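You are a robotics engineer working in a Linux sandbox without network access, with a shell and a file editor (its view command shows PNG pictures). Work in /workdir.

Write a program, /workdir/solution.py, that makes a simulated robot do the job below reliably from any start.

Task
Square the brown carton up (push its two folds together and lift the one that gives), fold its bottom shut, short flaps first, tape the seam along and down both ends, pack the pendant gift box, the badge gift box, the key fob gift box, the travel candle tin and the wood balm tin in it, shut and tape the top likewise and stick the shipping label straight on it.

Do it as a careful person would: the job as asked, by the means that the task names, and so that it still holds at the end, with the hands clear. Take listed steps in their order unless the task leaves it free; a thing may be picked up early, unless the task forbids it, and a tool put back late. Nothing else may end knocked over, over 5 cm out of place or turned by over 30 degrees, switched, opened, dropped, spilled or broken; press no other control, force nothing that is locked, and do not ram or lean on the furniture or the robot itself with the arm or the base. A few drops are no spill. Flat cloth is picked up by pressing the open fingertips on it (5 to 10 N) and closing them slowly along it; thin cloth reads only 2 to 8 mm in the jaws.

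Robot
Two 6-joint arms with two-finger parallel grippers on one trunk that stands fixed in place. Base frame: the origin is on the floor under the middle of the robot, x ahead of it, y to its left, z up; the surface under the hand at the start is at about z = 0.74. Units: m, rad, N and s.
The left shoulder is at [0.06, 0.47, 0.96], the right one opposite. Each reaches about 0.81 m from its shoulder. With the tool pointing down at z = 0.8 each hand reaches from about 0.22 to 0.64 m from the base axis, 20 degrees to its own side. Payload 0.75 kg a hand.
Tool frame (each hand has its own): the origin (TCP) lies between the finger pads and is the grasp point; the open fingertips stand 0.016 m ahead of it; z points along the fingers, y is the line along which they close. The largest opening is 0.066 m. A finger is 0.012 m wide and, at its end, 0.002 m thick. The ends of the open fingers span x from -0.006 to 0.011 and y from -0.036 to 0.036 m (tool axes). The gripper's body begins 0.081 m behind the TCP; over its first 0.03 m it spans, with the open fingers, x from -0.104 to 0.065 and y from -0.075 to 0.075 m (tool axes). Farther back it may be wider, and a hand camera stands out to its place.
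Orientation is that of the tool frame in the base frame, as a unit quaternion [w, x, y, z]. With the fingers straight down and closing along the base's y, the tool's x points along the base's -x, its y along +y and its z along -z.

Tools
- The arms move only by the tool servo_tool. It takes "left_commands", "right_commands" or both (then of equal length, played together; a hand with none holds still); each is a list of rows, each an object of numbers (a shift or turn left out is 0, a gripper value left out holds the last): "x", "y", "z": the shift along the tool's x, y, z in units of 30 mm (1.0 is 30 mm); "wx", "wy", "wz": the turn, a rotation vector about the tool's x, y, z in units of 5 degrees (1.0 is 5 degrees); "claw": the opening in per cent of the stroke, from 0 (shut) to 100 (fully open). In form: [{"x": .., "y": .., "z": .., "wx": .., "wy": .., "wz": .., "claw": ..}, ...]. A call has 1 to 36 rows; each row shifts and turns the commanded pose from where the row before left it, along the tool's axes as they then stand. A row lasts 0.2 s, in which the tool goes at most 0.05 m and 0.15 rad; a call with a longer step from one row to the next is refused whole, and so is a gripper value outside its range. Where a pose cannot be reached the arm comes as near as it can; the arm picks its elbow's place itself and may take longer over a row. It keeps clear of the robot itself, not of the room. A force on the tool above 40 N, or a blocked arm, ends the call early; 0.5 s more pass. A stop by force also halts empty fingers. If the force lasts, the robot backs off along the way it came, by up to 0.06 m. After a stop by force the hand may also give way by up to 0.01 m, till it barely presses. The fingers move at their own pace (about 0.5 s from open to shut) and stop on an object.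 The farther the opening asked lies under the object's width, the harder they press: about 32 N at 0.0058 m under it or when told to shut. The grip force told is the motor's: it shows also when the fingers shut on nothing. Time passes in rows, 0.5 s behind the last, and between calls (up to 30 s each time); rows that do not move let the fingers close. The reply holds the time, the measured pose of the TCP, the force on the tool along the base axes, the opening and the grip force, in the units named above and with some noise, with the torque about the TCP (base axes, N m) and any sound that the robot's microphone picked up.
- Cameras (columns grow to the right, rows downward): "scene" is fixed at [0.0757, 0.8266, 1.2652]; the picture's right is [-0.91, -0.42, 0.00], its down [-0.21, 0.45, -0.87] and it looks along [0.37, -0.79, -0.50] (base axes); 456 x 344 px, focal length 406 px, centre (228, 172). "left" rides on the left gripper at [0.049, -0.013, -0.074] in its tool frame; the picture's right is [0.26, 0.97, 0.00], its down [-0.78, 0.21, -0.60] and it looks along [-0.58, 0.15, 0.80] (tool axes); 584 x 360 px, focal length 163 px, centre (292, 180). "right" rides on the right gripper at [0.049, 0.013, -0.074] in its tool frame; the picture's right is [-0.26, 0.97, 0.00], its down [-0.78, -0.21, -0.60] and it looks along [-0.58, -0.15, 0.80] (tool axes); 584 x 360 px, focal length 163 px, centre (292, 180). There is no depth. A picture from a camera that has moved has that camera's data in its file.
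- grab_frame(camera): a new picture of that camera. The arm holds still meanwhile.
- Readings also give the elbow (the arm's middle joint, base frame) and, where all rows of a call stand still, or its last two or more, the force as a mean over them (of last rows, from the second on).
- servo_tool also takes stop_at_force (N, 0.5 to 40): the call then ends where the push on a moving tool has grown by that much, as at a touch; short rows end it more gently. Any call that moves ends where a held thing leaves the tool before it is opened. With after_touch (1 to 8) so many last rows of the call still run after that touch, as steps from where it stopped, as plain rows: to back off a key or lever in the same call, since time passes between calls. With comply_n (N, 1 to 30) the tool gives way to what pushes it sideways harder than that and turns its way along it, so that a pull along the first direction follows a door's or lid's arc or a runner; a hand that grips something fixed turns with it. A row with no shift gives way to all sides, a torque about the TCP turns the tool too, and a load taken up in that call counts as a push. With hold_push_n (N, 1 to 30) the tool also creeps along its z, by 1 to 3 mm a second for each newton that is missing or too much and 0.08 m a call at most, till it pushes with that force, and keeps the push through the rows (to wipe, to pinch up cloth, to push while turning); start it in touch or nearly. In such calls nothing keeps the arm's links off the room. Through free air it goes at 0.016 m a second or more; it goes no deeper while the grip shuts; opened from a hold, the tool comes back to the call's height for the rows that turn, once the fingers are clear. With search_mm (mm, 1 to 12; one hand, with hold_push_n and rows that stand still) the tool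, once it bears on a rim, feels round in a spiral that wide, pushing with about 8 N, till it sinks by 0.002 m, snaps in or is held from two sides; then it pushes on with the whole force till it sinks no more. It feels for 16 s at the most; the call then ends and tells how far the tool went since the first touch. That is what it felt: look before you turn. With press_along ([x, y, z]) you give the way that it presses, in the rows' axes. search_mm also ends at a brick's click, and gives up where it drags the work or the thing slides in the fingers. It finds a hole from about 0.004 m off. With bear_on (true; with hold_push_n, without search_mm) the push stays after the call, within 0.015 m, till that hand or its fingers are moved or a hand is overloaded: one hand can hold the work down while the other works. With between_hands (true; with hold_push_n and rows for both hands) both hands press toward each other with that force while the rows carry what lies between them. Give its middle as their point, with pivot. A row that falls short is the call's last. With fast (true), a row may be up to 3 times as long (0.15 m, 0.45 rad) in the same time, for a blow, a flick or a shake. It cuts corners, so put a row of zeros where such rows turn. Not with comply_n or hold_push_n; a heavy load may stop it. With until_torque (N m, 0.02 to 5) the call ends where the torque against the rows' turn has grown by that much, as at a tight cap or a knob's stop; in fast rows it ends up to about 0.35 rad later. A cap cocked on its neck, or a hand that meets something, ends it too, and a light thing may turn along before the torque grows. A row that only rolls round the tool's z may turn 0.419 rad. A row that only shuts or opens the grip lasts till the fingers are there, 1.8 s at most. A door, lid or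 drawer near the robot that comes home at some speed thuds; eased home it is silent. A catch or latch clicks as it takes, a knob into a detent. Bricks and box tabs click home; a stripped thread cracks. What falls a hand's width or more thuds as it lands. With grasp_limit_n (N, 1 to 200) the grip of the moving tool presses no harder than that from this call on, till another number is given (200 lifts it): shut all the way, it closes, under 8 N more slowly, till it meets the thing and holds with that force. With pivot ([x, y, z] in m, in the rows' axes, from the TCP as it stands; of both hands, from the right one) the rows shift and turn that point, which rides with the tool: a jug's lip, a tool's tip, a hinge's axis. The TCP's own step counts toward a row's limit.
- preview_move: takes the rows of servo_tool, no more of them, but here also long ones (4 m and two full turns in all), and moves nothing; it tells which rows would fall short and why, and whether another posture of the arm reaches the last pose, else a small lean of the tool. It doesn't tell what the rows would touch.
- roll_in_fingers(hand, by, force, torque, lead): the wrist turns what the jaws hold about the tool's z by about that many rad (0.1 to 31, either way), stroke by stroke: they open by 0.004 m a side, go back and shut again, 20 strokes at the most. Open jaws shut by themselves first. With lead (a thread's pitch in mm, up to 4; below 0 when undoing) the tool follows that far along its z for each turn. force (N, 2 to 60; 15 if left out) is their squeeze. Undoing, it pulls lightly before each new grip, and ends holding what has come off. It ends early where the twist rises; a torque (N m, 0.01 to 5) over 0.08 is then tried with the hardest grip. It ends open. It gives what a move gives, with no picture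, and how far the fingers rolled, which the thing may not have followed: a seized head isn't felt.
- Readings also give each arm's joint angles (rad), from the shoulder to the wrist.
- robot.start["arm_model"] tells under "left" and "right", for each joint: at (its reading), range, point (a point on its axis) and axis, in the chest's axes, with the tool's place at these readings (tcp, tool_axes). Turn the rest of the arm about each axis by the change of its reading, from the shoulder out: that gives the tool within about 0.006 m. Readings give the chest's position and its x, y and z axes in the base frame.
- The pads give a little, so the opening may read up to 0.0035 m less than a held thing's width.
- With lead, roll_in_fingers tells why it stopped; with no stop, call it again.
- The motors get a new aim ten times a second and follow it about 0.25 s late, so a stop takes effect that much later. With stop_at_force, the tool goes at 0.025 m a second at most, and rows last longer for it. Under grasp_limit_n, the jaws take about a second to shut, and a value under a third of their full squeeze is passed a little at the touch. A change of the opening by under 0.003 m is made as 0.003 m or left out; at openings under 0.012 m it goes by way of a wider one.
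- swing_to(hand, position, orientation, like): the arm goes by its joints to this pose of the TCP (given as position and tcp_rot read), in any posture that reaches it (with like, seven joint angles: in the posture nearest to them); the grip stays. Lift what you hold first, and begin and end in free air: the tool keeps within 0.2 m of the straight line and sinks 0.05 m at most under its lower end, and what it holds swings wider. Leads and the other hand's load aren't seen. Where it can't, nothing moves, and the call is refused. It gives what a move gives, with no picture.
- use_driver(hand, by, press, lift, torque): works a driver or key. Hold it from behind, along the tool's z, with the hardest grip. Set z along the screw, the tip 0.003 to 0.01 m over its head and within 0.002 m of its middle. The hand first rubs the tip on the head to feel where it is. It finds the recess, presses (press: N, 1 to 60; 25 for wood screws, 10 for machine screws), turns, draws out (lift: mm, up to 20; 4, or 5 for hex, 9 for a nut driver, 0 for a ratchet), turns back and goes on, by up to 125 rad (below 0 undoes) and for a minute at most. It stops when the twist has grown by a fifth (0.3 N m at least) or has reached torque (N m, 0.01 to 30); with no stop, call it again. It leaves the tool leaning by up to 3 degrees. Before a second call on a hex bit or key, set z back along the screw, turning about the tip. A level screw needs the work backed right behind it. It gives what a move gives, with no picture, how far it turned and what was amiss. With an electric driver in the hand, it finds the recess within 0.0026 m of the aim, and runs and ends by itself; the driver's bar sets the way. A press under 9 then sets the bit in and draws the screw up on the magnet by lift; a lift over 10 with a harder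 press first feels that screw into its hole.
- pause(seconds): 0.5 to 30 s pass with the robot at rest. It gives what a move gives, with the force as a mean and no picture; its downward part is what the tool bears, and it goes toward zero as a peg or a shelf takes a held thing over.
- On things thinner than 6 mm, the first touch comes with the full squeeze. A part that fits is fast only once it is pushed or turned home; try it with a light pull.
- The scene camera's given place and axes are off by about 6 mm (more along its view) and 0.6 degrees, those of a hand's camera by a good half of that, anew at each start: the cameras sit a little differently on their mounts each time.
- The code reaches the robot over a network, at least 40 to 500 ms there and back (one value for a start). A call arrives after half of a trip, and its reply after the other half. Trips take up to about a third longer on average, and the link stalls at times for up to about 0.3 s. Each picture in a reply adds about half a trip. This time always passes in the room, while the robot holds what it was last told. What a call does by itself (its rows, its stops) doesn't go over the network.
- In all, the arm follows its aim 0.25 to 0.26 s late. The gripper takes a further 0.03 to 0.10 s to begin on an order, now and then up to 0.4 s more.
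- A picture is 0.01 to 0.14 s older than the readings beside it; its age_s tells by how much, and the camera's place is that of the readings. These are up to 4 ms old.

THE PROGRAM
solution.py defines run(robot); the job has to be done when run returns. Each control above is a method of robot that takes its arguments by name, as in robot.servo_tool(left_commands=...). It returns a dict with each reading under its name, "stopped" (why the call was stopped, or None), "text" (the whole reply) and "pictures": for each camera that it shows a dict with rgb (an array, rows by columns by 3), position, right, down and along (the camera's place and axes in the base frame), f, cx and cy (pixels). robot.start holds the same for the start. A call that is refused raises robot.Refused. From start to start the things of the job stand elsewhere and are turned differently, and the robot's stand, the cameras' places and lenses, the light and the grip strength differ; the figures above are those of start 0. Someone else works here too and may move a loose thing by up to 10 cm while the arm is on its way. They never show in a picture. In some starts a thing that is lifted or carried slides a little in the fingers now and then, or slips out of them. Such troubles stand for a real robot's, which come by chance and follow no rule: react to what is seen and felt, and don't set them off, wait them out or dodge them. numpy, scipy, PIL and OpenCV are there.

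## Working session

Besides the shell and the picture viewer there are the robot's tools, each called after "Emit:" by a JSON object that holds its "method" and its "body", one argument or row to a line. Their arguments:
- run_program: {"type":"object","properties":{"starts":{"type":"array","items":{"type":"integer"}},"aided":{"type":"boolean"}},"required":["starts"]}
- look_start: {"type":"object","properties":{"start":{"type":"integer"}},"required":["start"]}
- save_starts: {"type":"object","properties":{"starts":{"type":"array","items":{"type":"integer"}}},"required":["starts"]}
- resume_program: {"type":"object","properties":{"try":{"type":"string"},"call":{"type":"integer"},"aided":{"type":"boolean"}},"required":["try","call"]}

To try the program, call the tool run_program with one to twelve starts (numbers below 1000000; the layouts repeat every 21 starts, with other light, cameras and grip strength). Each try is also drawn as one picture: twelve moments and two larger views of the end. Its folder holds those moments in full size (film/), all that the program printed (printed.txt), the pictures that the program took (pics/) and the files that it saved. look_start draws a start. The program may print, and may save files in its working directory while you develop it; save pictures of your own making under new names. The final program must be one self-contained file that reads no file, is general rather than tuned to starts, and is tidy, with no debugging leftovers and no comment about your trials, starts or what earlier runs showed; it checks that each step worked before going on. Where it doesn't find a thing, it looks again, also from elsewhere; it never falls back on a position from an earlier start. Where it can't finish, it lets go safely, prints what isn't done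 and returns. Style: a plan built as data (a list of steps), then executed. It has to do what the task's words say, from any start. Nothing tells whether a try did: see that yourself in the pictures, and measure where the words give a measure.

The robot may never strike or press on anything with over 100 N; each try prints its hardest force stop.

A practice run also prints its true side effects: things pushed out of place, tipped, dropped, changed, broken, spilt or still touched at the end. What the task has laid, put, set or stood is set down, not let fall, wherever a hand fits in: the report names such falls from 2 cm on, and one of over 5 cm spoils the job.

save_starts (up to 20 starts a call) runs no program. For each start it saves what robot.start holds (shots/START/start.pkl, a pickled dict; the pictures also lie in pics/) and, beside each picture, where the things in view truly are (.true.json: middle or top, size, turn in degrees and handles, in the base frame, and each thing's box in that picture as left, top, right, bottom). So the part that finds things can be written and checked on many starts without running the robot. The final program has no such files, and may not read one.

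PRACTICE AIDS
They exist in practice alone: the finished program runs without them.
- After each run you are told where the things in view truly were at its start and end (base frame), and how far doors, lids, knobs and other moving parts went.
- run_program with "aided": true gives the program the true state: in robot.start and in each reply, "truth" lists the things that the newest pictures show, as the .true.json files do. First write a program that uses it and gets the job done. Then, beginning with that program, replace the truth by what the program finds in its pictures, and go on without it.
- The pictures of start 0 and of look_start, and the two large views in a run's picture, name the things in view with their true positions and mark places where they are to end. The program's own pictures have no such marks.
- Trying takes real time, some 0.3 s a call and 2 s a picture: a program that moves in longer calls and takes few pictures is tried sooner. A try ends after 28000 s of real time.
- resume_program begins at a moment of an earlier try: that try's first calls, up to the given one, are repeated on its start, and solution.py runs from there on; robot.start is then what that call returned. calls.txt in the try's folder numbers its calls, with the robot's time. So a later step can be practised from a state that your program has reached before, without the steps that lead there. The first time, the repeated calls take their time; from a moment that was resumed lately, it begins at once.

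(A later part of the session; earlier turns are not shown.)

```bash
cd /workdir; cat w/src/1_geometry.py w/src/2_vision.py
```

```text
"""Set a flat carton up, pack five things in it, tape it shut and label it.

The job is the list PLAN at the end of this file. Lengths are in m, forces in N, poses are
4 x 4 matrices in the base frame, and angles are in degrees except for joint angles.
"""
from contextlib import suppress
from dataclasses import dataclass, field, replace
from functools import partial
from itertools import product

import cv2
import numpy as np
from numpy.linalg import inv, norm
from scipy.spatial.transform import Rotation

X, Y, Z = np.eye(3)
HANDS = ("left", "right")
SIDE = {"left": 1, "right": -1}
TABLE = 0.74


class Trouble(Exception):
    """A step did not come out as it should."""


class Blocked(Trouble):
    """A move was stopped on its way."""


# ---------------------------------------------------------------- geometry

def vec(*values):
    return np.array(values, float)


def unit(v):
    return v / norm(v)


def sin(angle):
    return np.sin(np.radians(angle))


def cos(angle):
    return np.cos(np.radians(angle))


def wrap(angle, period=360):
    return (angle + period / 2) % period - period / 2


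def heading(v):
    return np.degrees(np.arctan2(v[1], v[0]))


def shift(*p):
    T = np.eye(4)
    T[:3, 3] = p if len(p) == 3 else p[0]
    return T


def spin(w):
    """The turn by a rotation vector (rad)."""
    T = np.eye(4)
    T[:3, :3] = cv2.Rodrigues(np.asarray(w, float))[0]
    return T


def turn(axis, angle):
    return spin(axis * np.radians(angle))


def turn_about(point, axis, angle):
    return shift(point) @ turn(axis, angle) @ shift(-point)


def axes(x, y, z):
    T = np.eye(4)
    T[:3, :3] = np.column_stack([x, y, z])
    return T


def pointing(z, x):
    """Axes with this z, and with their x as near as can be to this x."""
    z = unit(z)
    x = unit(x - z * (x @ z))
    return axes(x, np.cross(z, x), z)


def place(T):
    return T[:3, 3].copy()


def attitude(T):
    return shift(-place(T)) @ T


def apply(T, points):
    return points @ T[:3, :3].T + T[:3, 3]


def along(T, v):
    return T[:3, :3] @ v


def rotvec(T):
    return Rotation.from_matrix(T[:3, :3]).as_rotvec()


def nudge(x):
    """The pose made of a shift and a rotation vector."""
    return shift(x[:3]) @ spin(x[3:6])


def slide(T, x):
    """T shifted on the table by x[0] and x[1] and turned by x[2] about its own middle."""
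    return shift(x[0], x[1], 0) @ turn_about(place(T), Z, x[2]) @ T


def blend(A, B, t):
    return shift((1 - t) * place(A) + t * place(B)) @ attitude(A) @ spin(t * rotvec(inv(A) @ B))


def apart(A, B):
    """Distance (m) and angle (rad) between two poses."""
    return norm(place(A) - place(B)), norm(rotvec(inv(A) @ B))


DOWN = axes(-X, Y, -Z)


# ---------------------------------------------------------------- kinematics

SHOULDER = {"left": vec(0.06, 0.47, 0.96), "right": vec(0.06, -0.47, 0.96)}
JOINT_SIGN = {"left": vec(-1, 1, 1, -1, 1, -1), "right": np.ones(6)}
JOINT_LOW = vec(-3.054, -1.815, 0.035, -3.054, -1.833, -3.054)
JOINT_HIGH = vec(3.054, 1.222, 3.107, 3.054, 2.199, 3.054)
UPPER_ARM, FOREARM, HAND = vec(0.06, 0, 0.3), 0.3, 0.2
FLANGE = axes(-Z, Y, X)


def chain(hand, q):
    """The tool's pose, and a point on each joint's axis with that axis."""
    T, points, lines = shift(SHOULDER[hand]), [], []
    links = (0 * X, UPPER_ARM, X * FOREARM, 0 * X, 0 * X, X * HAND)
    angles = q * JOINT_SIGN[hand] - vec(0, 0, np.pi / 2, 0, 0, 0)
    for axis, angle, link, sign in zip((Z, Y, Y, X, Y, X), angles, links, JOINT_SIGN[hand]):
        points.append(T[:3, 3])
        lines.append(along(T, axis) * sign)
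        T = T @ spin(axis * angle) @ shift(link)
    return T @ FLANGE, np.array(points), np.array(lines)


def forward(hand, q):
    return chain(hand, q)[0]


def inverse(hand, T, near):
    """The joint angles for a tool pose, with the wrist bent the same way as in `near`."""
    wrist = apply(T, -Z * HAND) - SHOULDER[hand]
    upper, lean = norm(UPPER_ARM), np.arctan2(UPPER_ARM[0], UPPER_ARM[2])
    bend = np.arccos(np.clip((wrist @ wrist - upper**2 - FOREARM**2) / (2 * upper * FOREARM), -1, 0.97))
    dip = np.arctan2(-wrist[2], norm(wrist[:2]))
    pitch = dip - np.arctan2(FOREARM * np.sin(bend), upper + FOREARM * np.cos(bend))
    yaw = np.arctan2(wrist[1], wrist[0])
    M = inv(spin(Z * yaw) @ spin(Y * (pitch + bend))) @ T @ inv(FLANGE)
    s = 1 if near[4] > 0 else -1
    return JOINT_SIGN[hand] * vec(
        yaw, pitch + np.pi / 2 - lean, bend + lean, np.arctan2(s * M[1, 0], -s * M[2, 0]),
        s * np.arccos(np.clip(M[0, 0], -1, 1)), np.arctan2(s * M[0, 1], s * M[0, 2]))


def torques(hand, q, point, force):
    """The joint torques that a force at a point of the tool frame makes."""
    T, points, lines = chain(hand, q)
    return np.cross(lines, apply(T, point) - points) @ force


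# ---------------------------------------------------------------- vision

def ramp(a, low, high):
    return np.clip((a - low) / (high - low), 0, 1)


def hue(middle, width, low, high):
    return lambda u, v, b: ramp(np.hypot(u, v), low, high) * ramp(-abs(wrap(heading((u, v)) - middle)), -width - 10, -width)


# How much a pixel looks like each material, from u = log(red / green), v = log(green / blue)
# and its brightness, all taken against the table's colour.
COLOURS = {
    "card": lambda u, v, b: ramp(0.62 * u + 0.78 * v, 0.09, 0.19) * ramp(v - 0.55 * u, -0.02, 0.04),
    "dark": lambda u, v, b: ramp(-b, -0.62, -0.3),
    "slate": lambda u, v, b: ramp(-v, 0.06, 0.13) * ramp(-b, -0.85, -0.6),
    "white": lambda u, v, b: ramp(-v, 0.03, 0.08) * ramp(b, 0.7, 1.1),
    "red": lambda u, v, b: ramp(u - abs(v), 0.15, 0.4),
    "orange": hue(58, 14, 0.3, 0.5),
    "yellow": hue(86, 10, 0.2, 0.7),
    "green": hue(130, 28, 0.08, 0.3),
    "teal": hue(190, 15, 0.15, 0.5),
    "purple": hue(290, 14, 0.2, 0.5),
    "pink": hue(328, 16, 0.12, 0.32),
}


class View:
    """A picture with its camera's pose (x right, y down, z along the view)."""

    def __init__(self, picture, white=None):
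        self.rgb = picture["rgb"]
        self.height, self.width = self.rgb.shape[:2]
        self.told = shift(picture["position"]) @ axes(picture["right"], picture["down"], picture["along"])
        self.pose = self.told
        self.focal = picture["f"]
        self.centre = vec(picture["cx"], picture["cy"]) - 0.5
        logs = np.log(cv2.GaussianBlur(self.rgb.astype(np.float32), (0, 0), 0.7) + 6)
        self.white = self.table_colour(logs) if white is None else white
        logs -= self.white
        self.u, self.v = logs[..., 0] - logs[..., 1], logs[..., 1] - logs[..., 2]
        self.bright = np.exp(logs.max(2))
        self.maps = {}

    def table_colour(self, logs):
        spots = self.on_plane(self.pixels(), TABLE)
        logs = logs[(abs(spots[..., 0] - 0.465) < 0.195) & (abs(spots[..., 1]) < 0.45)]
        logs = logs[logs.mean(1) > np.log(70)]
        logs = logs[logs.sum(1) >= np.percentile(logs.sum(1), 55)]
        hues = logs[:, :2] - logs[:, 1:]
        mode = np.median(hues, 0)
        for _ in range(5):
            near = norm(hues - mode, axis=1) < 0.05
            mode = hues[near].mean(0)
        return np.median(logs[near], 0)

    def pixels(self):
        return np.dstack(np.meshgrid(np.arange(self.width), np.arange(self.height))).astype(float)

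    def on_plane(self, pixels, z):
        rays = np.concatenate([(pixels - self.centre) / self.focal, np.ones(pixels.shape[:-1] + (1,))], -1)
        rays = rays @ self.pose[:3, :3].T
        return place(self.pose) + rays * ((z - self.pose[2, 3]) / np.minimum(rays[..., 2:], -1e-6))

    def local(self, points):
        return (points - self.pose[:3, 3]) @ self.pose[:3, :3]

    def pixel(self, local):
        return self.centre + self.focal * local[..., :2] / np.maximum(local[..., 2:], 1e-3)

    def colour(self, name):
        """A map from 0 to 1; not a number where the robot hides the view."""
        if name not in self.maps:
            likeness = COLOURS[name](self.u, self.v, self.bright)
            if name not in ("dark", "slate", "white", "red"):
                likeness = np.where(self.bright < 0.385, np.nan, likeness)
            self.maps[name] = likeness.astype(np.float32)
        return self.maps[name]


def sample(image, pixels):
    pixels = np.clip(pixels, -9, 9999).astype(np.float32)
    return cv2.remap(image, pixels, None, cv2.INTER_LINEAR, borderMode=cv2.BORDER_CONSTANT, borderValue=np.nan)


CUBE_EDGES = [(i, i | bit) for i in range(8) for bit in (1, 2, 4) if not i & bit]


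def block(xs, ys, zs):
    return np.array([[x, y, z] for x in xs for y in ys for z in zs], float)


def box(xs, ys, zs):
    return block(xs, ys, zs), CUBE_EDGES


def prism(outline, zs):
    corners, n = np.array([(x, y, z) for z in zs for x, y in outline]), len(outline)
    rims = [(k + i, k + (i + 1) % n) for k in range(0, len(corners), n) for i in range(n)]
    return corners, rims + [(i, i + n) for i in range(len(corners) - n)]


def drum(x, y, radius, zs):
    return prism([(x + radius * cos(a), y + radius * sin(a)) for a in range(0, 360, 12)], zs)


class Shape:
    """Convex parts of one colour, with points spread along their edges."""

    def __init__(self, colour, parts, step=0.006):
        self.colour = colour
        self.corners = np.vstack([corners for corners, _ in parts])
        spots, first = [], 0
        for number, (corners, edges) in enumerate(parts):
            for i, j in edges:
                n = max(1, int(norm(corners[i] - corners[j]) / step))
                spots += [(first + i, first + j, number, (k + 0.5) / n) for k in range(n)]
            first += len(corners)
        spots = np.array(spots)
        self.i, self.j, self.part = spots[:, :3].astype(int).T
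        self.t = spots[:, 3:]
        self.owner = np.concatenate([[n] * len(corners) for n, (corners, _) in enumerate(parts)])

    def points(self, corners, which=slice(None)):
        return corners[self.i[which]] * (1 - self.t[which]) + corners[self.j[which]] * self.t[which]

    def draw(self, view, corners):
        mask, points = np.zeros((view.height, view.width), np.uint8), self.points(corners)
        for n in range(self.owner[-1] + 1):
            part = np.vstack([points[self.part == n], corners[self.owner == n]])
            part = part[part[:, 2] > 0.015]
            if len(part) > 2:
                cv2.fillConvexPoly(mask, cv2.convexHull(np.round(view.pixel(part) * 8).astype(np.int32)), 1, shift=3)
        return mask.astype(np.float32)


@dataclass
class Sighting:
    """A shape in a view; corners(x) gives its corners in the camera's frame for the unknowns x."""
    view: View
    shape: Shape
    corners: callable

    def match(self, x, reach):
        """Look for the colour's edge within `reach` pixels of each point of the outline."""
        view, shape, corners = self.view, self.shape, self.corners(x)
        points = shape.points(corners)
        pixels = view.pixel(points)
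        run = view.pixel(points + (corners[shape.j] - corners[shape.i]) * 1e-3) - pixels
        normals = np.c_[run[:, 1], -run[:, 0]] / (norm(run, axis=1)[:, None] + 1e-12)
        sides = sample(shape.draw(view, corners), np.stack([pixels + 1.6 * normals, pixels - 1.6 * normals], 1))
        which = np.where((points[:, 2] > 0.03) & (abs(sides[:, 0] - sides[:, 1]) > 0.6))[0]
        self.which, self.normals, self.edge, self.visible = which, normals[which], pixels[which], 0
        if not len(which):
            return
        normals = normals[which] * np.sign(sides[which, 1] - sides[which, 0])[:, None]
        steps = np.arange(-reach - 4, reach + 5)
        profile = sample(view.colour(shape.colour), pixels[which, None] + normals[:, None] * steps[:, None])
        windows = np.lib.stride_tricks.sliding_window_view(profile, 9, 1)
        drop = np.nan_to_num(windows @ vec(1, 1, 1, 1, 0, -1, -1, -1, -1) / 4, nan=-1)
        best, rows = (drop - 0.25 * abs(steps[4:-4]) / reach).argmax(1), np.arange(len(which))
        w, found = windows[rows, best], drop[rows, best] > 0.45
        fine = (w[:, 1:8].sum(1) - 3.5 * (w[:, 0] + w[:, 8])) / np.maximum(w[:, 0] - w[:, 8], 0.3)
        self.which, self.normals = which[found], normals[found]
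        self.edge = (pixels[which] + normals * (best - reach + fine)[:, None])[found]
        self.visible = int((~np.isnan(windows[:, reach]).any(1)).sum())

    def misses(self, x):
        pixels = self.view.pixel(self.shape.points(self.corners(x), self.which))
        return ((pixels - self.edge) * self.normals).sum(1)


@dataclass
class Fit:
    x: np.ndarray
    spread: np.ndarray
    hits: int
    share: float


def fit(sightings, spread, reaches=(24, 24, 16, 10, 6, 4, 4), x=None):
    """The unknowns that lay the outlines on the pictures' edges; each is 0 give or take its spread."""
    spread = np.asarray(spread, float)
    x = np.zeros(len(spread)) if x is None else x

    def misses(x):
        return np.concatenate([s.misses(x) for s in sightings])

    for reach in reaches:
        for s in sightings:
            s.match(x, reach)
        r, width = misses(x), max(reach / 4, 1.2)
        slopes = np.column_stack([(misses(x + 1e-3 * step) - r) / 1e-3 for step in np.diag(spread)])
        for _ in range(3):
            weighted = slopes.T / (2 * width * (1 + (r / width) ** 2)) ** 2
            normal = weighted @ slopes + np.eye(len(x))
            x = x - spread * np.linalg.solve(normal, weighted @ r + x / spread)
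            r = misses(x)
    hits = int((abs(r) < 2).sum())
    return Fit(x, spread * np.sqrt(np.diag(inv(normal))), hits, hits / max(sum(s.visible for s in sightings), 1))


def fit_world(views, shapes, pose, spread, **options):
    """As fit, for rigid shapes that have the pose(x) in the base frame."""
    return fit([Sighting(v, shape, lambda x, v=v, shape=shape: v.local(apply(pose(x), shape.corners)))
                for v in views for shape in shapes], spread, **options)


def spot(views, shapes, height, yaws):
    """A rough pose for shapes that lie on the table: where they cover the most of their colours."""
    cell = 0.005
    xs, ys = np.arange(0.15, 0.8, cell), np.arange(-0.6, 0.6, cell)
    scores = np.zeros((len(yaws), len(xs), len(ys)), np.float32)
    for shape in shapes:
        ground = np.dstack([*np.meshgrid(xs, ys, indexing="ij"), np.full(scores.shape[1:], TABLE + height + shape.corners[:, 2].mean())])
        votes = np.zeros(scores.shape[1:], np.float32)
        for view in views:
            local = view.local(ground)
            votes += np.nan_to_num(sample(view.colour(shape.colour), view.pixel(local)) - 0.25) * (local[..., 2] > 0.05)
        for score, yaw in zip(scores, yaws):
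            corners, patch = apply(turn(Z, yaw), shape.corners)[:, 1::-1] / cell + 50, np.zeros((101, 101), np.float32)
            for n in range(shape.owner[-1] + 1):
                cv2.fillConvexPoly(patch, cv2.convexHull(np.round(corners[shape.owner == n]).astype(np.int32)), 1)
            score += cv2.filter2D(votes, -1, patch / patch.sum(), borderType=cv2.BORDER_CONSTANT)
    k, i, j = np.unravel_index(scores.argmax(), scores.shape)
    return shift(xs[i], ys[j], TABLE + height) @ turn(Z, yaws[k])
```

```bash
cd /workdir; cat w/src/3_things.py w/src/4_calibration.py w/src/5_motion.py
```

```text
# ---------------------------------------------------------------- the things

# The carton's frame lies in its middle: x along the seam, y across it, z from bottom to top.
LENGTH, WIDTH, HEIGHT, BOARD, FLAP = 0.22, 0.15, 0.101, 0.0035, 0.075
LYING = axes(Y, Z, X)
LONG, SHORT = (0, 2), (1, 3)


@dataclass
class Carton:
    pose: np.ndarray
    squared: float = 2
    flaps: dict = field(default_factory=dict)

    def boards(self):
        """Corners of the walls and flaps; flaps maps (end, wall) to the angle it is folded in by."""
        rise = WIDTH * vec(-cos(self.squared), sin(self.squared), 0)
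        ring = [vec(-LENGTH / 2, -WIDTH / 2, 0), vec(LENGTH / 2, -WIDTH / 2, 0)]
        ring += [ring[1] + rise, ring[0] + rise]
        boards = []
        for wall in range(4):
            a, b = ring[wall], ring[(wall + 1) % 4]
            half, short = norm(b - a) / 2, wall % 2
            T = self.pose @ shift((a + b) / 2) @ turn(Z, heading(b - a))
            thick = (-BOARD / 2, BOARD / 2) if short else (-BOARD + 0.0005, 0.0005)
            hinge, inset = (0.0475, 0.004) if short else (0.051, 0.0035)
            boards.append(apply(T, block((-half, half), thick, (-HEIGHT / 2, HEIGHT / 2))))
            for end in (-1, 1):
                F = T @ shift(0, sum(thick) / 2, end * hinge) @ turn(X, -end * self.flaps.get((end, wall), 0))
                boards.append(apply(F, block((inset - half, half - inset), (-BOARD / 2, BOARD / 2), (0, end * FLAP))))
        return boards

    def corners(self):
        return np.vstack(self.boards())

    def deck(self):
        """Level axes in the carton's middle, with y along the seam and to the robot's left."""
        return shift(apply(self.pose, -X * WIDTH / 2 * cos(self.squared))) @ turn(Z, heading(self.pose[:3, 0]) - 90)

    def upper_end(self):
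        return 1 if self.pose[2, 2] > 0 else -1

    def long_flaps(self):
        return np.array([self.flaps.get((self.upper_end(), wall), 0) for wall in LONG])

    def folded(self, walls, angle):
        """The carton with the upper flaps of these walls at this angle."""
        return replace(self, flaps={**self.flaps, **{(self.upper_end(), wall): angle for wall in walls}})


CARTON = Shape("card", [(board, CUBE_EDGES) for board in Carton(np.eye(4)).boards()])
FLAT_MIDDLE = shift(-WIDTH / 2, -WIDTH / 2 - 0.003, 0)
FLAT = Shape("card", [(board, CUBE_EDGES) for board in Carton(LYING @ inv(FLAT_MIDDLE)).boards()])
FLAT_YAWS = range(-75, 76, 3)


def flat_carton(on_table):
    """The flat carton with the middle of its outline at this pose."""
    return Carton(on_table @ LYING @ inv(FLAT_MIDDLE))


@dataclass
class Thing:
    """Something that lies on the table; its frame is `height` above it."""
    name: str
    shapes: list
    height: float
    yaws: range
    width: float = 0
    symmetry: int = 360

    def outline(self, pose):
        return np.vstack([shape.points(apply(pose, shape.corners)) for shape in self.shapes])

    def match(self, view, pose):
        """How well the thing fits the picture near this pose, from 0 to 1, and where it fits best."""
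        result = fit_world([view], self.shapes, lambda x: slide(pose, x), (0.02, 0.02, 10), reaches=(12, 12, 8, 6, 4, 4))
        return result.share * (result.hits >= 12), slide(pose, result.x)

    def shows(self, view, pose):
        """Whether the thing's colour fills its outline at this pose."""
        shape = self.shapes[0]
        mask = shape.draw(view, view.local(apply(pose, shape.corners)))
        print('   shows %.2f' % ((COLOURS[shape.colour](view.u, view.v, view.bright) * mask).sum() / (mask.sum() + 1)), end='')
        return (COLOURS[shape.colour](view.u, view.v, view.bright) * mask).sum() > 0.25 * mask.sum()

    def find(self, view, expected=None):
        """The thing's pose, or None if it is not in sight."""
        share, pose = (0, None) if expected is None else self.match(view, expected)
        if share < 0.7:
            rough = spot([view], self.shapes, self.height, self.yaws)
            share, pose = max([(share, pose)] + [self.match(view, slide(rough, (0, 0, yaw))) for yaw in (0, 25, -25, 90)],
                              key=lambda pair: pair[0])
        return pose if share > 0.55 else None


def gift_box(name, colour, *size):
    parts = [box(*[(-side / 2, side / 2) for side in size])]
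    return Thing(name, [Shape(colour, parts, 0.004)], size[2] / 2, range(-90, 90, 10), size[1], 90 if size[0] == size[1] else 180)


def tin(name, colour, radius, height):
    """A tin is known by the coloured disc on its lid."""
    return Thing(name, [Shape(colour, [drum(0, 0, radius - 0.0027, (height / 2,))], 0.004)], height / 2, range(1), 2 * radius, 20)


PENDANT = gift_box("pendant gift box", "teal", 0.06, 0.045, 0.026)
BADGE = gift_box("badge gift box", "yellow", 0.052, 0.052, 0.032)
KEY_FOB = gift_box("key fob gift box", "purple", 0.075, 0.046, 0.022)
CANDLE = tin("travel candle tin", "pink", 0.025, 0.038)
BALM = tin("wood balm tin", "green", 0.0225, 0.024)

# The tape gun's frame lies in the middle of its handle: x toward the roller, y toward the roll.
HANDLE = prism([(a * y, a * z) for a in (1, -1) for y, z in ((0.01, -0.012), (0.01, 0.012), (0.006, 0.016), (-0.006, 0.016))],
               (-0.058, 0.07))
HUB = vec(0.129, 0.026, 0)
HANDLE_AND_HUB = Shape("red", [(np.roll(HANDLE[0], 1, 1), HANDLE[1]), drum(*HUB[:2], 0.0365, (0.0245,))], 0.003)
TAPE_ROLL = Shape("orange", [drum(*HUB[:2], 0.053, (-0.024, 0.024))])
GUN = Thing("red tape gun", [HANDLE_AND_HUB, TAPE_ROLL], 0.029, range(-180, 180, 6))
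ROLLER, ROLLER_RADIUS = vec(0.2335, -0.032, 0), 0.013
GUN_WEIGHT, GUN_BALANCE = 4.5, vec(0.115, 0.015, 0)

# The label's frame lies in its middle, with y from its free end toward the back of the feeder.
LABEL_HALF = vec(0.038, 0.057)
PAPER = Shape("white", [prism(LABEL_HALF * vec((1, 1), (-1, 1), (-1, -1), (1, -1)), (0,))], 0.004)
FEEDER = Shape("slate", [box((-0.058, 0.058), (-0.023, 0.083), (-0.073, -0.002))], 0.012)
LABEL = Thing("shipping label", [PAPER, FEEDER], 0.075, range(-170, -9, 10))
THINGS = (PENDANT, BADGE, KEY_FOB, CANDLE, BALM, GUN, LABEL)


def fingertip(side):
    tip = block((-0.002, 0.0083), side * vec(0.0334, 0.0337), (0.0158,))
    root = block((-0.0073, 0.0143), side * vec(0.0336, 0.047), (-0.014,))
    return np.vstack([tip, root]), [(0, 1), (0, 2), (1, 3), (2, 3), (0, 4), (1, 5), (2, 6), (3, 7)]


OPEN_FINGERS = Shape("dark", [fingertip(1), fingertip(-1)], step=0.002)


# ---------------------------------------------------------------- calibration

@dataclass
class Calibration:
    """What the joint readings and the cameras' told poses are off by."""
    offset: dict = field(default_factory=lambda: {hand: np.zeros(6) for hand in HANDS})
    mount: dict = field(default_factory=lambda: {name: np.eye(4) for name in HANDS + ("scene",)})

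    SPREAD = 2 * ([0.03, 0.01, 0.01, 0.07, 0.03, 0.07] + [0.004] * 3 + [0.005] * 3) + [0.008] * 3 + [0.01] * 3

    @classmethod
    def of(cls, x):
        return cls({"left": x[:6], "right": x[12:18]},
                   {"left": nudge(x[6:12]), "right": nudge(x[18:24]), "scene": nudge(x[24:30])})

    def tool(self, view):
        return forward(view.camera, view.joints + self.offset[view.camera])

    def in_tool(self, view):
        return view.in_tool @ self.mount[view.camera]

    def pose(self, view):
        if view.camera == "scene":
            return view.told @ self.mount["scene"]
        return self.tool(view) @ self.in_tool(view)


def calibrate(views):
    """Fit the arms' and cameras' errors to pictures of the flat carton and the open fingers."""
    rough, cache = spot(views, [FLAT], 0, FLAT_YAWS), {}

    def state(x):
        if x.tobytes() not in cache:
            cache.clear()
            cache[x.tobytes()] = Calibration.of(x), apply(slide(rough, x[30:]), FLAT.corners)
        return cache[x.tobytes()]

    def carton_in(view):
        return Sighting(view, FLAT, lambda x: apply(inv(state(x)[0].pose(view)), state(x)[1]))

    def fingers_in(view):
        return Sighting(view, OPEN_FINGERS, lambda x: apply(inv(state(x)[0].in_tool(view)), OPEN_FINGERS.corners))

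    sightings = [carton_in(v) for v in views] + [fingers_in(v) for v in views if v.camera != "scene"]
    result = fit(sightings, Calibration.SPREAD + [0.03, 0.03, 6], reaches=(40, 40, 30, 20, 12, 8, 5, 4, 4))
    if result.share < 0.75:
        raise Trouble("the pictures of the flat carton do not agree")
    return Calibration.of(result.x), flat_carton(slide(rough, result.x[30:]))


# ---------------------------------------------------------------- motion

STIFFNESS = vec(75, 250, 220, 75, 150, 13)            # N m / rad
FRICTION = vec(1.8, 13.0, 8.0, 4.0, 4.0, 3.8) / 1000  # rad that a joint trails its command
SAG = vec(0, 0.045, 0.016, 0.113, 0.13, 0)            # rad / m of the hand's lever
TIP = vec(0.003, 0, 0.016)
FINGER = 0.033


@dataclass
class Goal:
    """A true pose of the tool, and the force that it is to push with at a point of the tool."""
    pose: np.ndarray
    push: np.ndarray = field(default_factory=lambda: np.zeros(3))
    at: np.ndarray = field(default_factory=TIP.copy)

    def moved(self, T):
        return replace(self, pose=T @ self.pose, push=along(T, self.push))

    def toward(self, other, t):
        pose = blend(self.pose @ shift(other.at), other.pose @ shift(other.at), t) @ shift(-other.at)
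        return Goal(pose, (1 - t) * self.push + t * other.push, other.at)


def tip(point, way, push=0 * Z, at=TIP):
    """The goal that brings the fingertips (or the tool's point `at`) to a point."""
    return Goal(shift(point) @ attitude(way) @ shift(-at), np.array(push, float), at)


class Arm:
    """Turns true joint angles into commands that allow for offsets, friction, sag and loads."""

    def __init__(self, hand, read):
        self.hand = hand
        self.offset = np.zeros(6)
        self.weight, self.weight_at = 0, np.zeros(3)
        self.anchor(read)

    def anchor(self, q):
        self.q = self.strained = q
        self.goal = Goal(forward(self.hand, q))
        self.sent = forward(self.hand, q - self.offset)
        self.slack, self.trim = np.zeros(6), np.zeros(6)

    def solve(self, pose, near=None):
        q = inverse(self.hand, pose, self.q if near is None else near)
        read = q - self.offset
        if apart(forward(self.hand, q), pose)[0] > 0.004 or (read < JOINT_LOW).any() or (read > JOINT_HIGH).any():
            raise Trouble(f"the {self.hand} arm cannot reach {place(pose).round(2)}")
        return q

    def command(self, q, goal):
        load = torques(self.hand, q, goal.at, goal.push) + torques(self.hand, q, self.weight_at, Z * self.weight)
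        strained = q + self.trim + load / STIFFNESS
        self.slack = np.clip(self.slack + (strained - self.strained) / 0.0015, -1, 1)
        self.q, self.goal, self.strained = q, goal, strained
        lift = SAG * torques(self.hand, q, -Z * 0.12, Z)
        return forward(self.hand, strained - self.offset + self.slack * FRICTION + lift)

    def row(self, pose):
        step, self.sent = inv(self.sent) @ pose, pose
        values = np.r_[place(step) / 0.03, np.degrees(rotvec(step)) / 5]
        return dict(zip(("x", "y", "z", "wx", "wy", "wz"), values.tolist()))


class Rig:
    """The robot's arms, cameras and microphone."""

    def __init__(self, robot):
        self.robot, self.reading, self.sounds = robot, robot.start, []
        self.calibration = Calibration()
        self.arms = {hand: Arm(hand, self.read(hand)) for hand in HANDS}
        self.whites = {name: View(picture).white for name, picture in robot.start["pictures"].items()}

    def call(self, tool, **arguments):
        reply = getattr(self.robot, tool)(**arguments)
        self.sounds += [line for line in reply["text"].splitlines() if line.startswith("heard")]
        if "left_position" in reply:
            self.reading = reply
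        return reply

    def heard(self, sound):
        """Whether this sound has come since it was last asked."""
        heard, self.sounds = any(sound in line for line in self.sounds), []
        return heard

    def read(self, hand):
        return np.delete(self.reading[hand + "_joint angles"], 2)

    def joints(self, hand):
        return self.read(hand) + self.arms[hand].offset

    def tool(self, hand):
        return forward(hand, self.joints(hand))

    def goal(self, hand):
        return self.arms[hand].goal

    def gap(self, hand):
        return self.reading[hand + "_finger_gap"]

    def adopt(self, calibration):
        self.calibration = calibration
        for hand, arm in self.arms.items():
            change, arm.offset = calibration.offset[hand] - arm.offset, calibration.offset[hand]
            arm.q, arm.strained = arm.q + change, arm.strained + change
            arm.goal = Goal(forward(hand, arm.q))

    def look(self, camera):
        view = View(self.call("grab_frame", camera=camera)["pictures"][camera], self.whites[camera])
        view.camera = camera
        if camera in HANDS:
            view.joints = self.read(camera)
            view.in_tool = inv(forward(camera, view.joints)) @ view.told
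        view.pose = self.calibration.pose(view)
        return view

    def send(self, tracks, claw, **options):
        """Send tracks as rows; returns why the robot stopped, if it did."""
        poses = {hand: [self.arms[hand].command(*step) for step in track] for hand, track in tracks.items()}
        rows = {hand: [] for hand in tracks}
        for step in zip(*poses.values()):
            ends = {hand: (self.arms[hand].sent, pose) for hand, pose in zip(poses, step)}
            parts = int(max(max(np.divide(apart(*pair), (0.045, 0.14))) for pair in ends.values())) + 1
            for hand, pair in ends.items():
                rows[hand] += [self.arms[hand].row(blend(*pair, (k + 1) / parts)) for k in range(parts)]
        for hand, opening in claw.items():
            if opening is not None:
                rows[hand][0]["claw"] = float(opening)
        for first in range(0, max(map(len, rows.values())), 36):
            commands = {hand + "_commands": rows[hand][first:first + 36] for hand in rows}
            reply = self.call("servo_tool", **commands, **options)
            if reply["stopped"] or "out of reach" in reply["text"]:
                return reply["stopped"] or "a pose is out of reach"

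    def play(self, tracks, claw=None, **options):
        """Play, for each hand, a list of (joint angles, goal); the lists are equally long.

        Joint friction alone can read as a force stop, so a move is taken up again while it gets on.
        """
        claw = claw if isinstance(claw, dict) else dict.fromkeys(tracks, claw)
        idle, stalls = {hand: (arm.q, arm.goal) for hand, arm in self.arms.items()}, 0
        while why := self.send(tracks, claw, **options):
            for hand in HANDS:
                self.swing(hand, self.joints(hand))
            distances = sum(norm([q - self.joints(hand) for q, _ in track], axis=1) for hand, track in tracks.items())
            stalls += distances.argmin() < 2
            if stalls > 3:
                raise Blocked(why)
            tracks = {hand: tracks.get(hand, [idle[hand]] * len(distances))[distances.argmin():] for hand in HANDS}

    def move(self, *stages, step=0.02, swivel=0.08, **options):
        """Go in straight lines through stages, each of them a goal for one hand or both."""
        tracks = {hand: [(self.arms[hand].q, self.goal(hand))] for hand in stages[0]}
        for stage in stages:
            n = int(max(max(np.divide(apart(tracks[h][-1][1].pose, stage[h].pose), (step, swivel))) for h in tracks)) + 1
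            for hand, track in tracks.items():
                q, start = track[-1]
                for k in range(n):
                    goal = start.toward(stage[hand], (k + 1) / n)
                    track.append((self.arms[hand].solve(goal.pose, q), goal))
        self.play({hand: track[1:] for hand, track in tracks.items()}, **options)

    def travel(self, *stages, step=0.035, swivel=0.12, **options):
        """Go through free air by the joints; a stage gives each hand a goal or joint angles."""
        tracks = {hand: [self.arms[hand].q] for hand in stages[0]}
        for stage in stages:
            ends, n = {}, 1
            for hand, track in tracks.items():
                end = stage[hand]
                ends[hand] = self.arms[hand].solve(end.pose, track[-1]) if isinstance(end, Goal) else np.array(end)
                poses = [forward(hand, q) for q in np.linspace(track[-1], ends[hand], 11)]
                n = max(n, 1 + int(10 * max(max(np.divide(apart(*p), (step, swivel))) for p in zip(poses, poses[1:]))))
            for hand, track in tracks.items():
                track += list(np.linspace(track[-1], ends[hand], n + 1)[1:])
        for hand in tracks:
            self.arms[hand].trim = np.zeros(6)
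        self.play({h: [(q, Goal(forward(h, q))) for q in track[1:]] for h, track in tracks.items()}, **options)

    def swing(self, hand, q):
        """A joint move by the robot itself: it can flip the wrist, and it sets the command anew."""
        arm = self.arms[hand]
        arm.anchor(q)
        arm.sent = arm.command(q, arm.goal)
        for _ in range(2):
            why = self.call("swing_to", hand=hand, position=place(arm.sent).tolist(),
                            orientation=np.roll(Rotation.from_matrix(arm.sent[:3, :3]).as_quat(), 1).tolist(),
                            like=np.insert(q - arm.offset, 2, 0).tolist())["stopped"]
            if not why:
                return
        arm.anchor(self.joints(hand))
        raise Blocked(why)

    def hold(self, *hands, **options):
        self.play({hand: [(self.arms[hand].q, self.goal(hand))] for hand in hands}, **options)

    def grip(self, hand, opening, limit=200):
        self.hold(hand, claw=opening, grasp_limit_n=limit)

    def miss(self, hand):
        """How far the point that the goal is about lies from where it should."""
        goal = self.goal(hand)
        return apply(self.tool(hand), goal.at) - apply(goal.pose, goal.at)

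    def settle(self, *hands, within=0.0012):
        """Take out what friction has left, in free air."""
        for _ in range(3):
            astray = [hand for hand in hands if norm(self.miss(hand)) > within]
            if not astray:
                return
            for hand in astray:
                self.arms[hand].trim += 0.7 * (self.arms[hand].q - self.joints(hand))
            self.hold(*astray)

    def nudge(self, step=0.02, claw=None, **shifts):
        """Shift hands from their goals, and end their push."""
        self.move({h: Goal(shift(d) @ self.goal(h).pose) for h, d in shifts.items()}, step=step, claw=claw)
```

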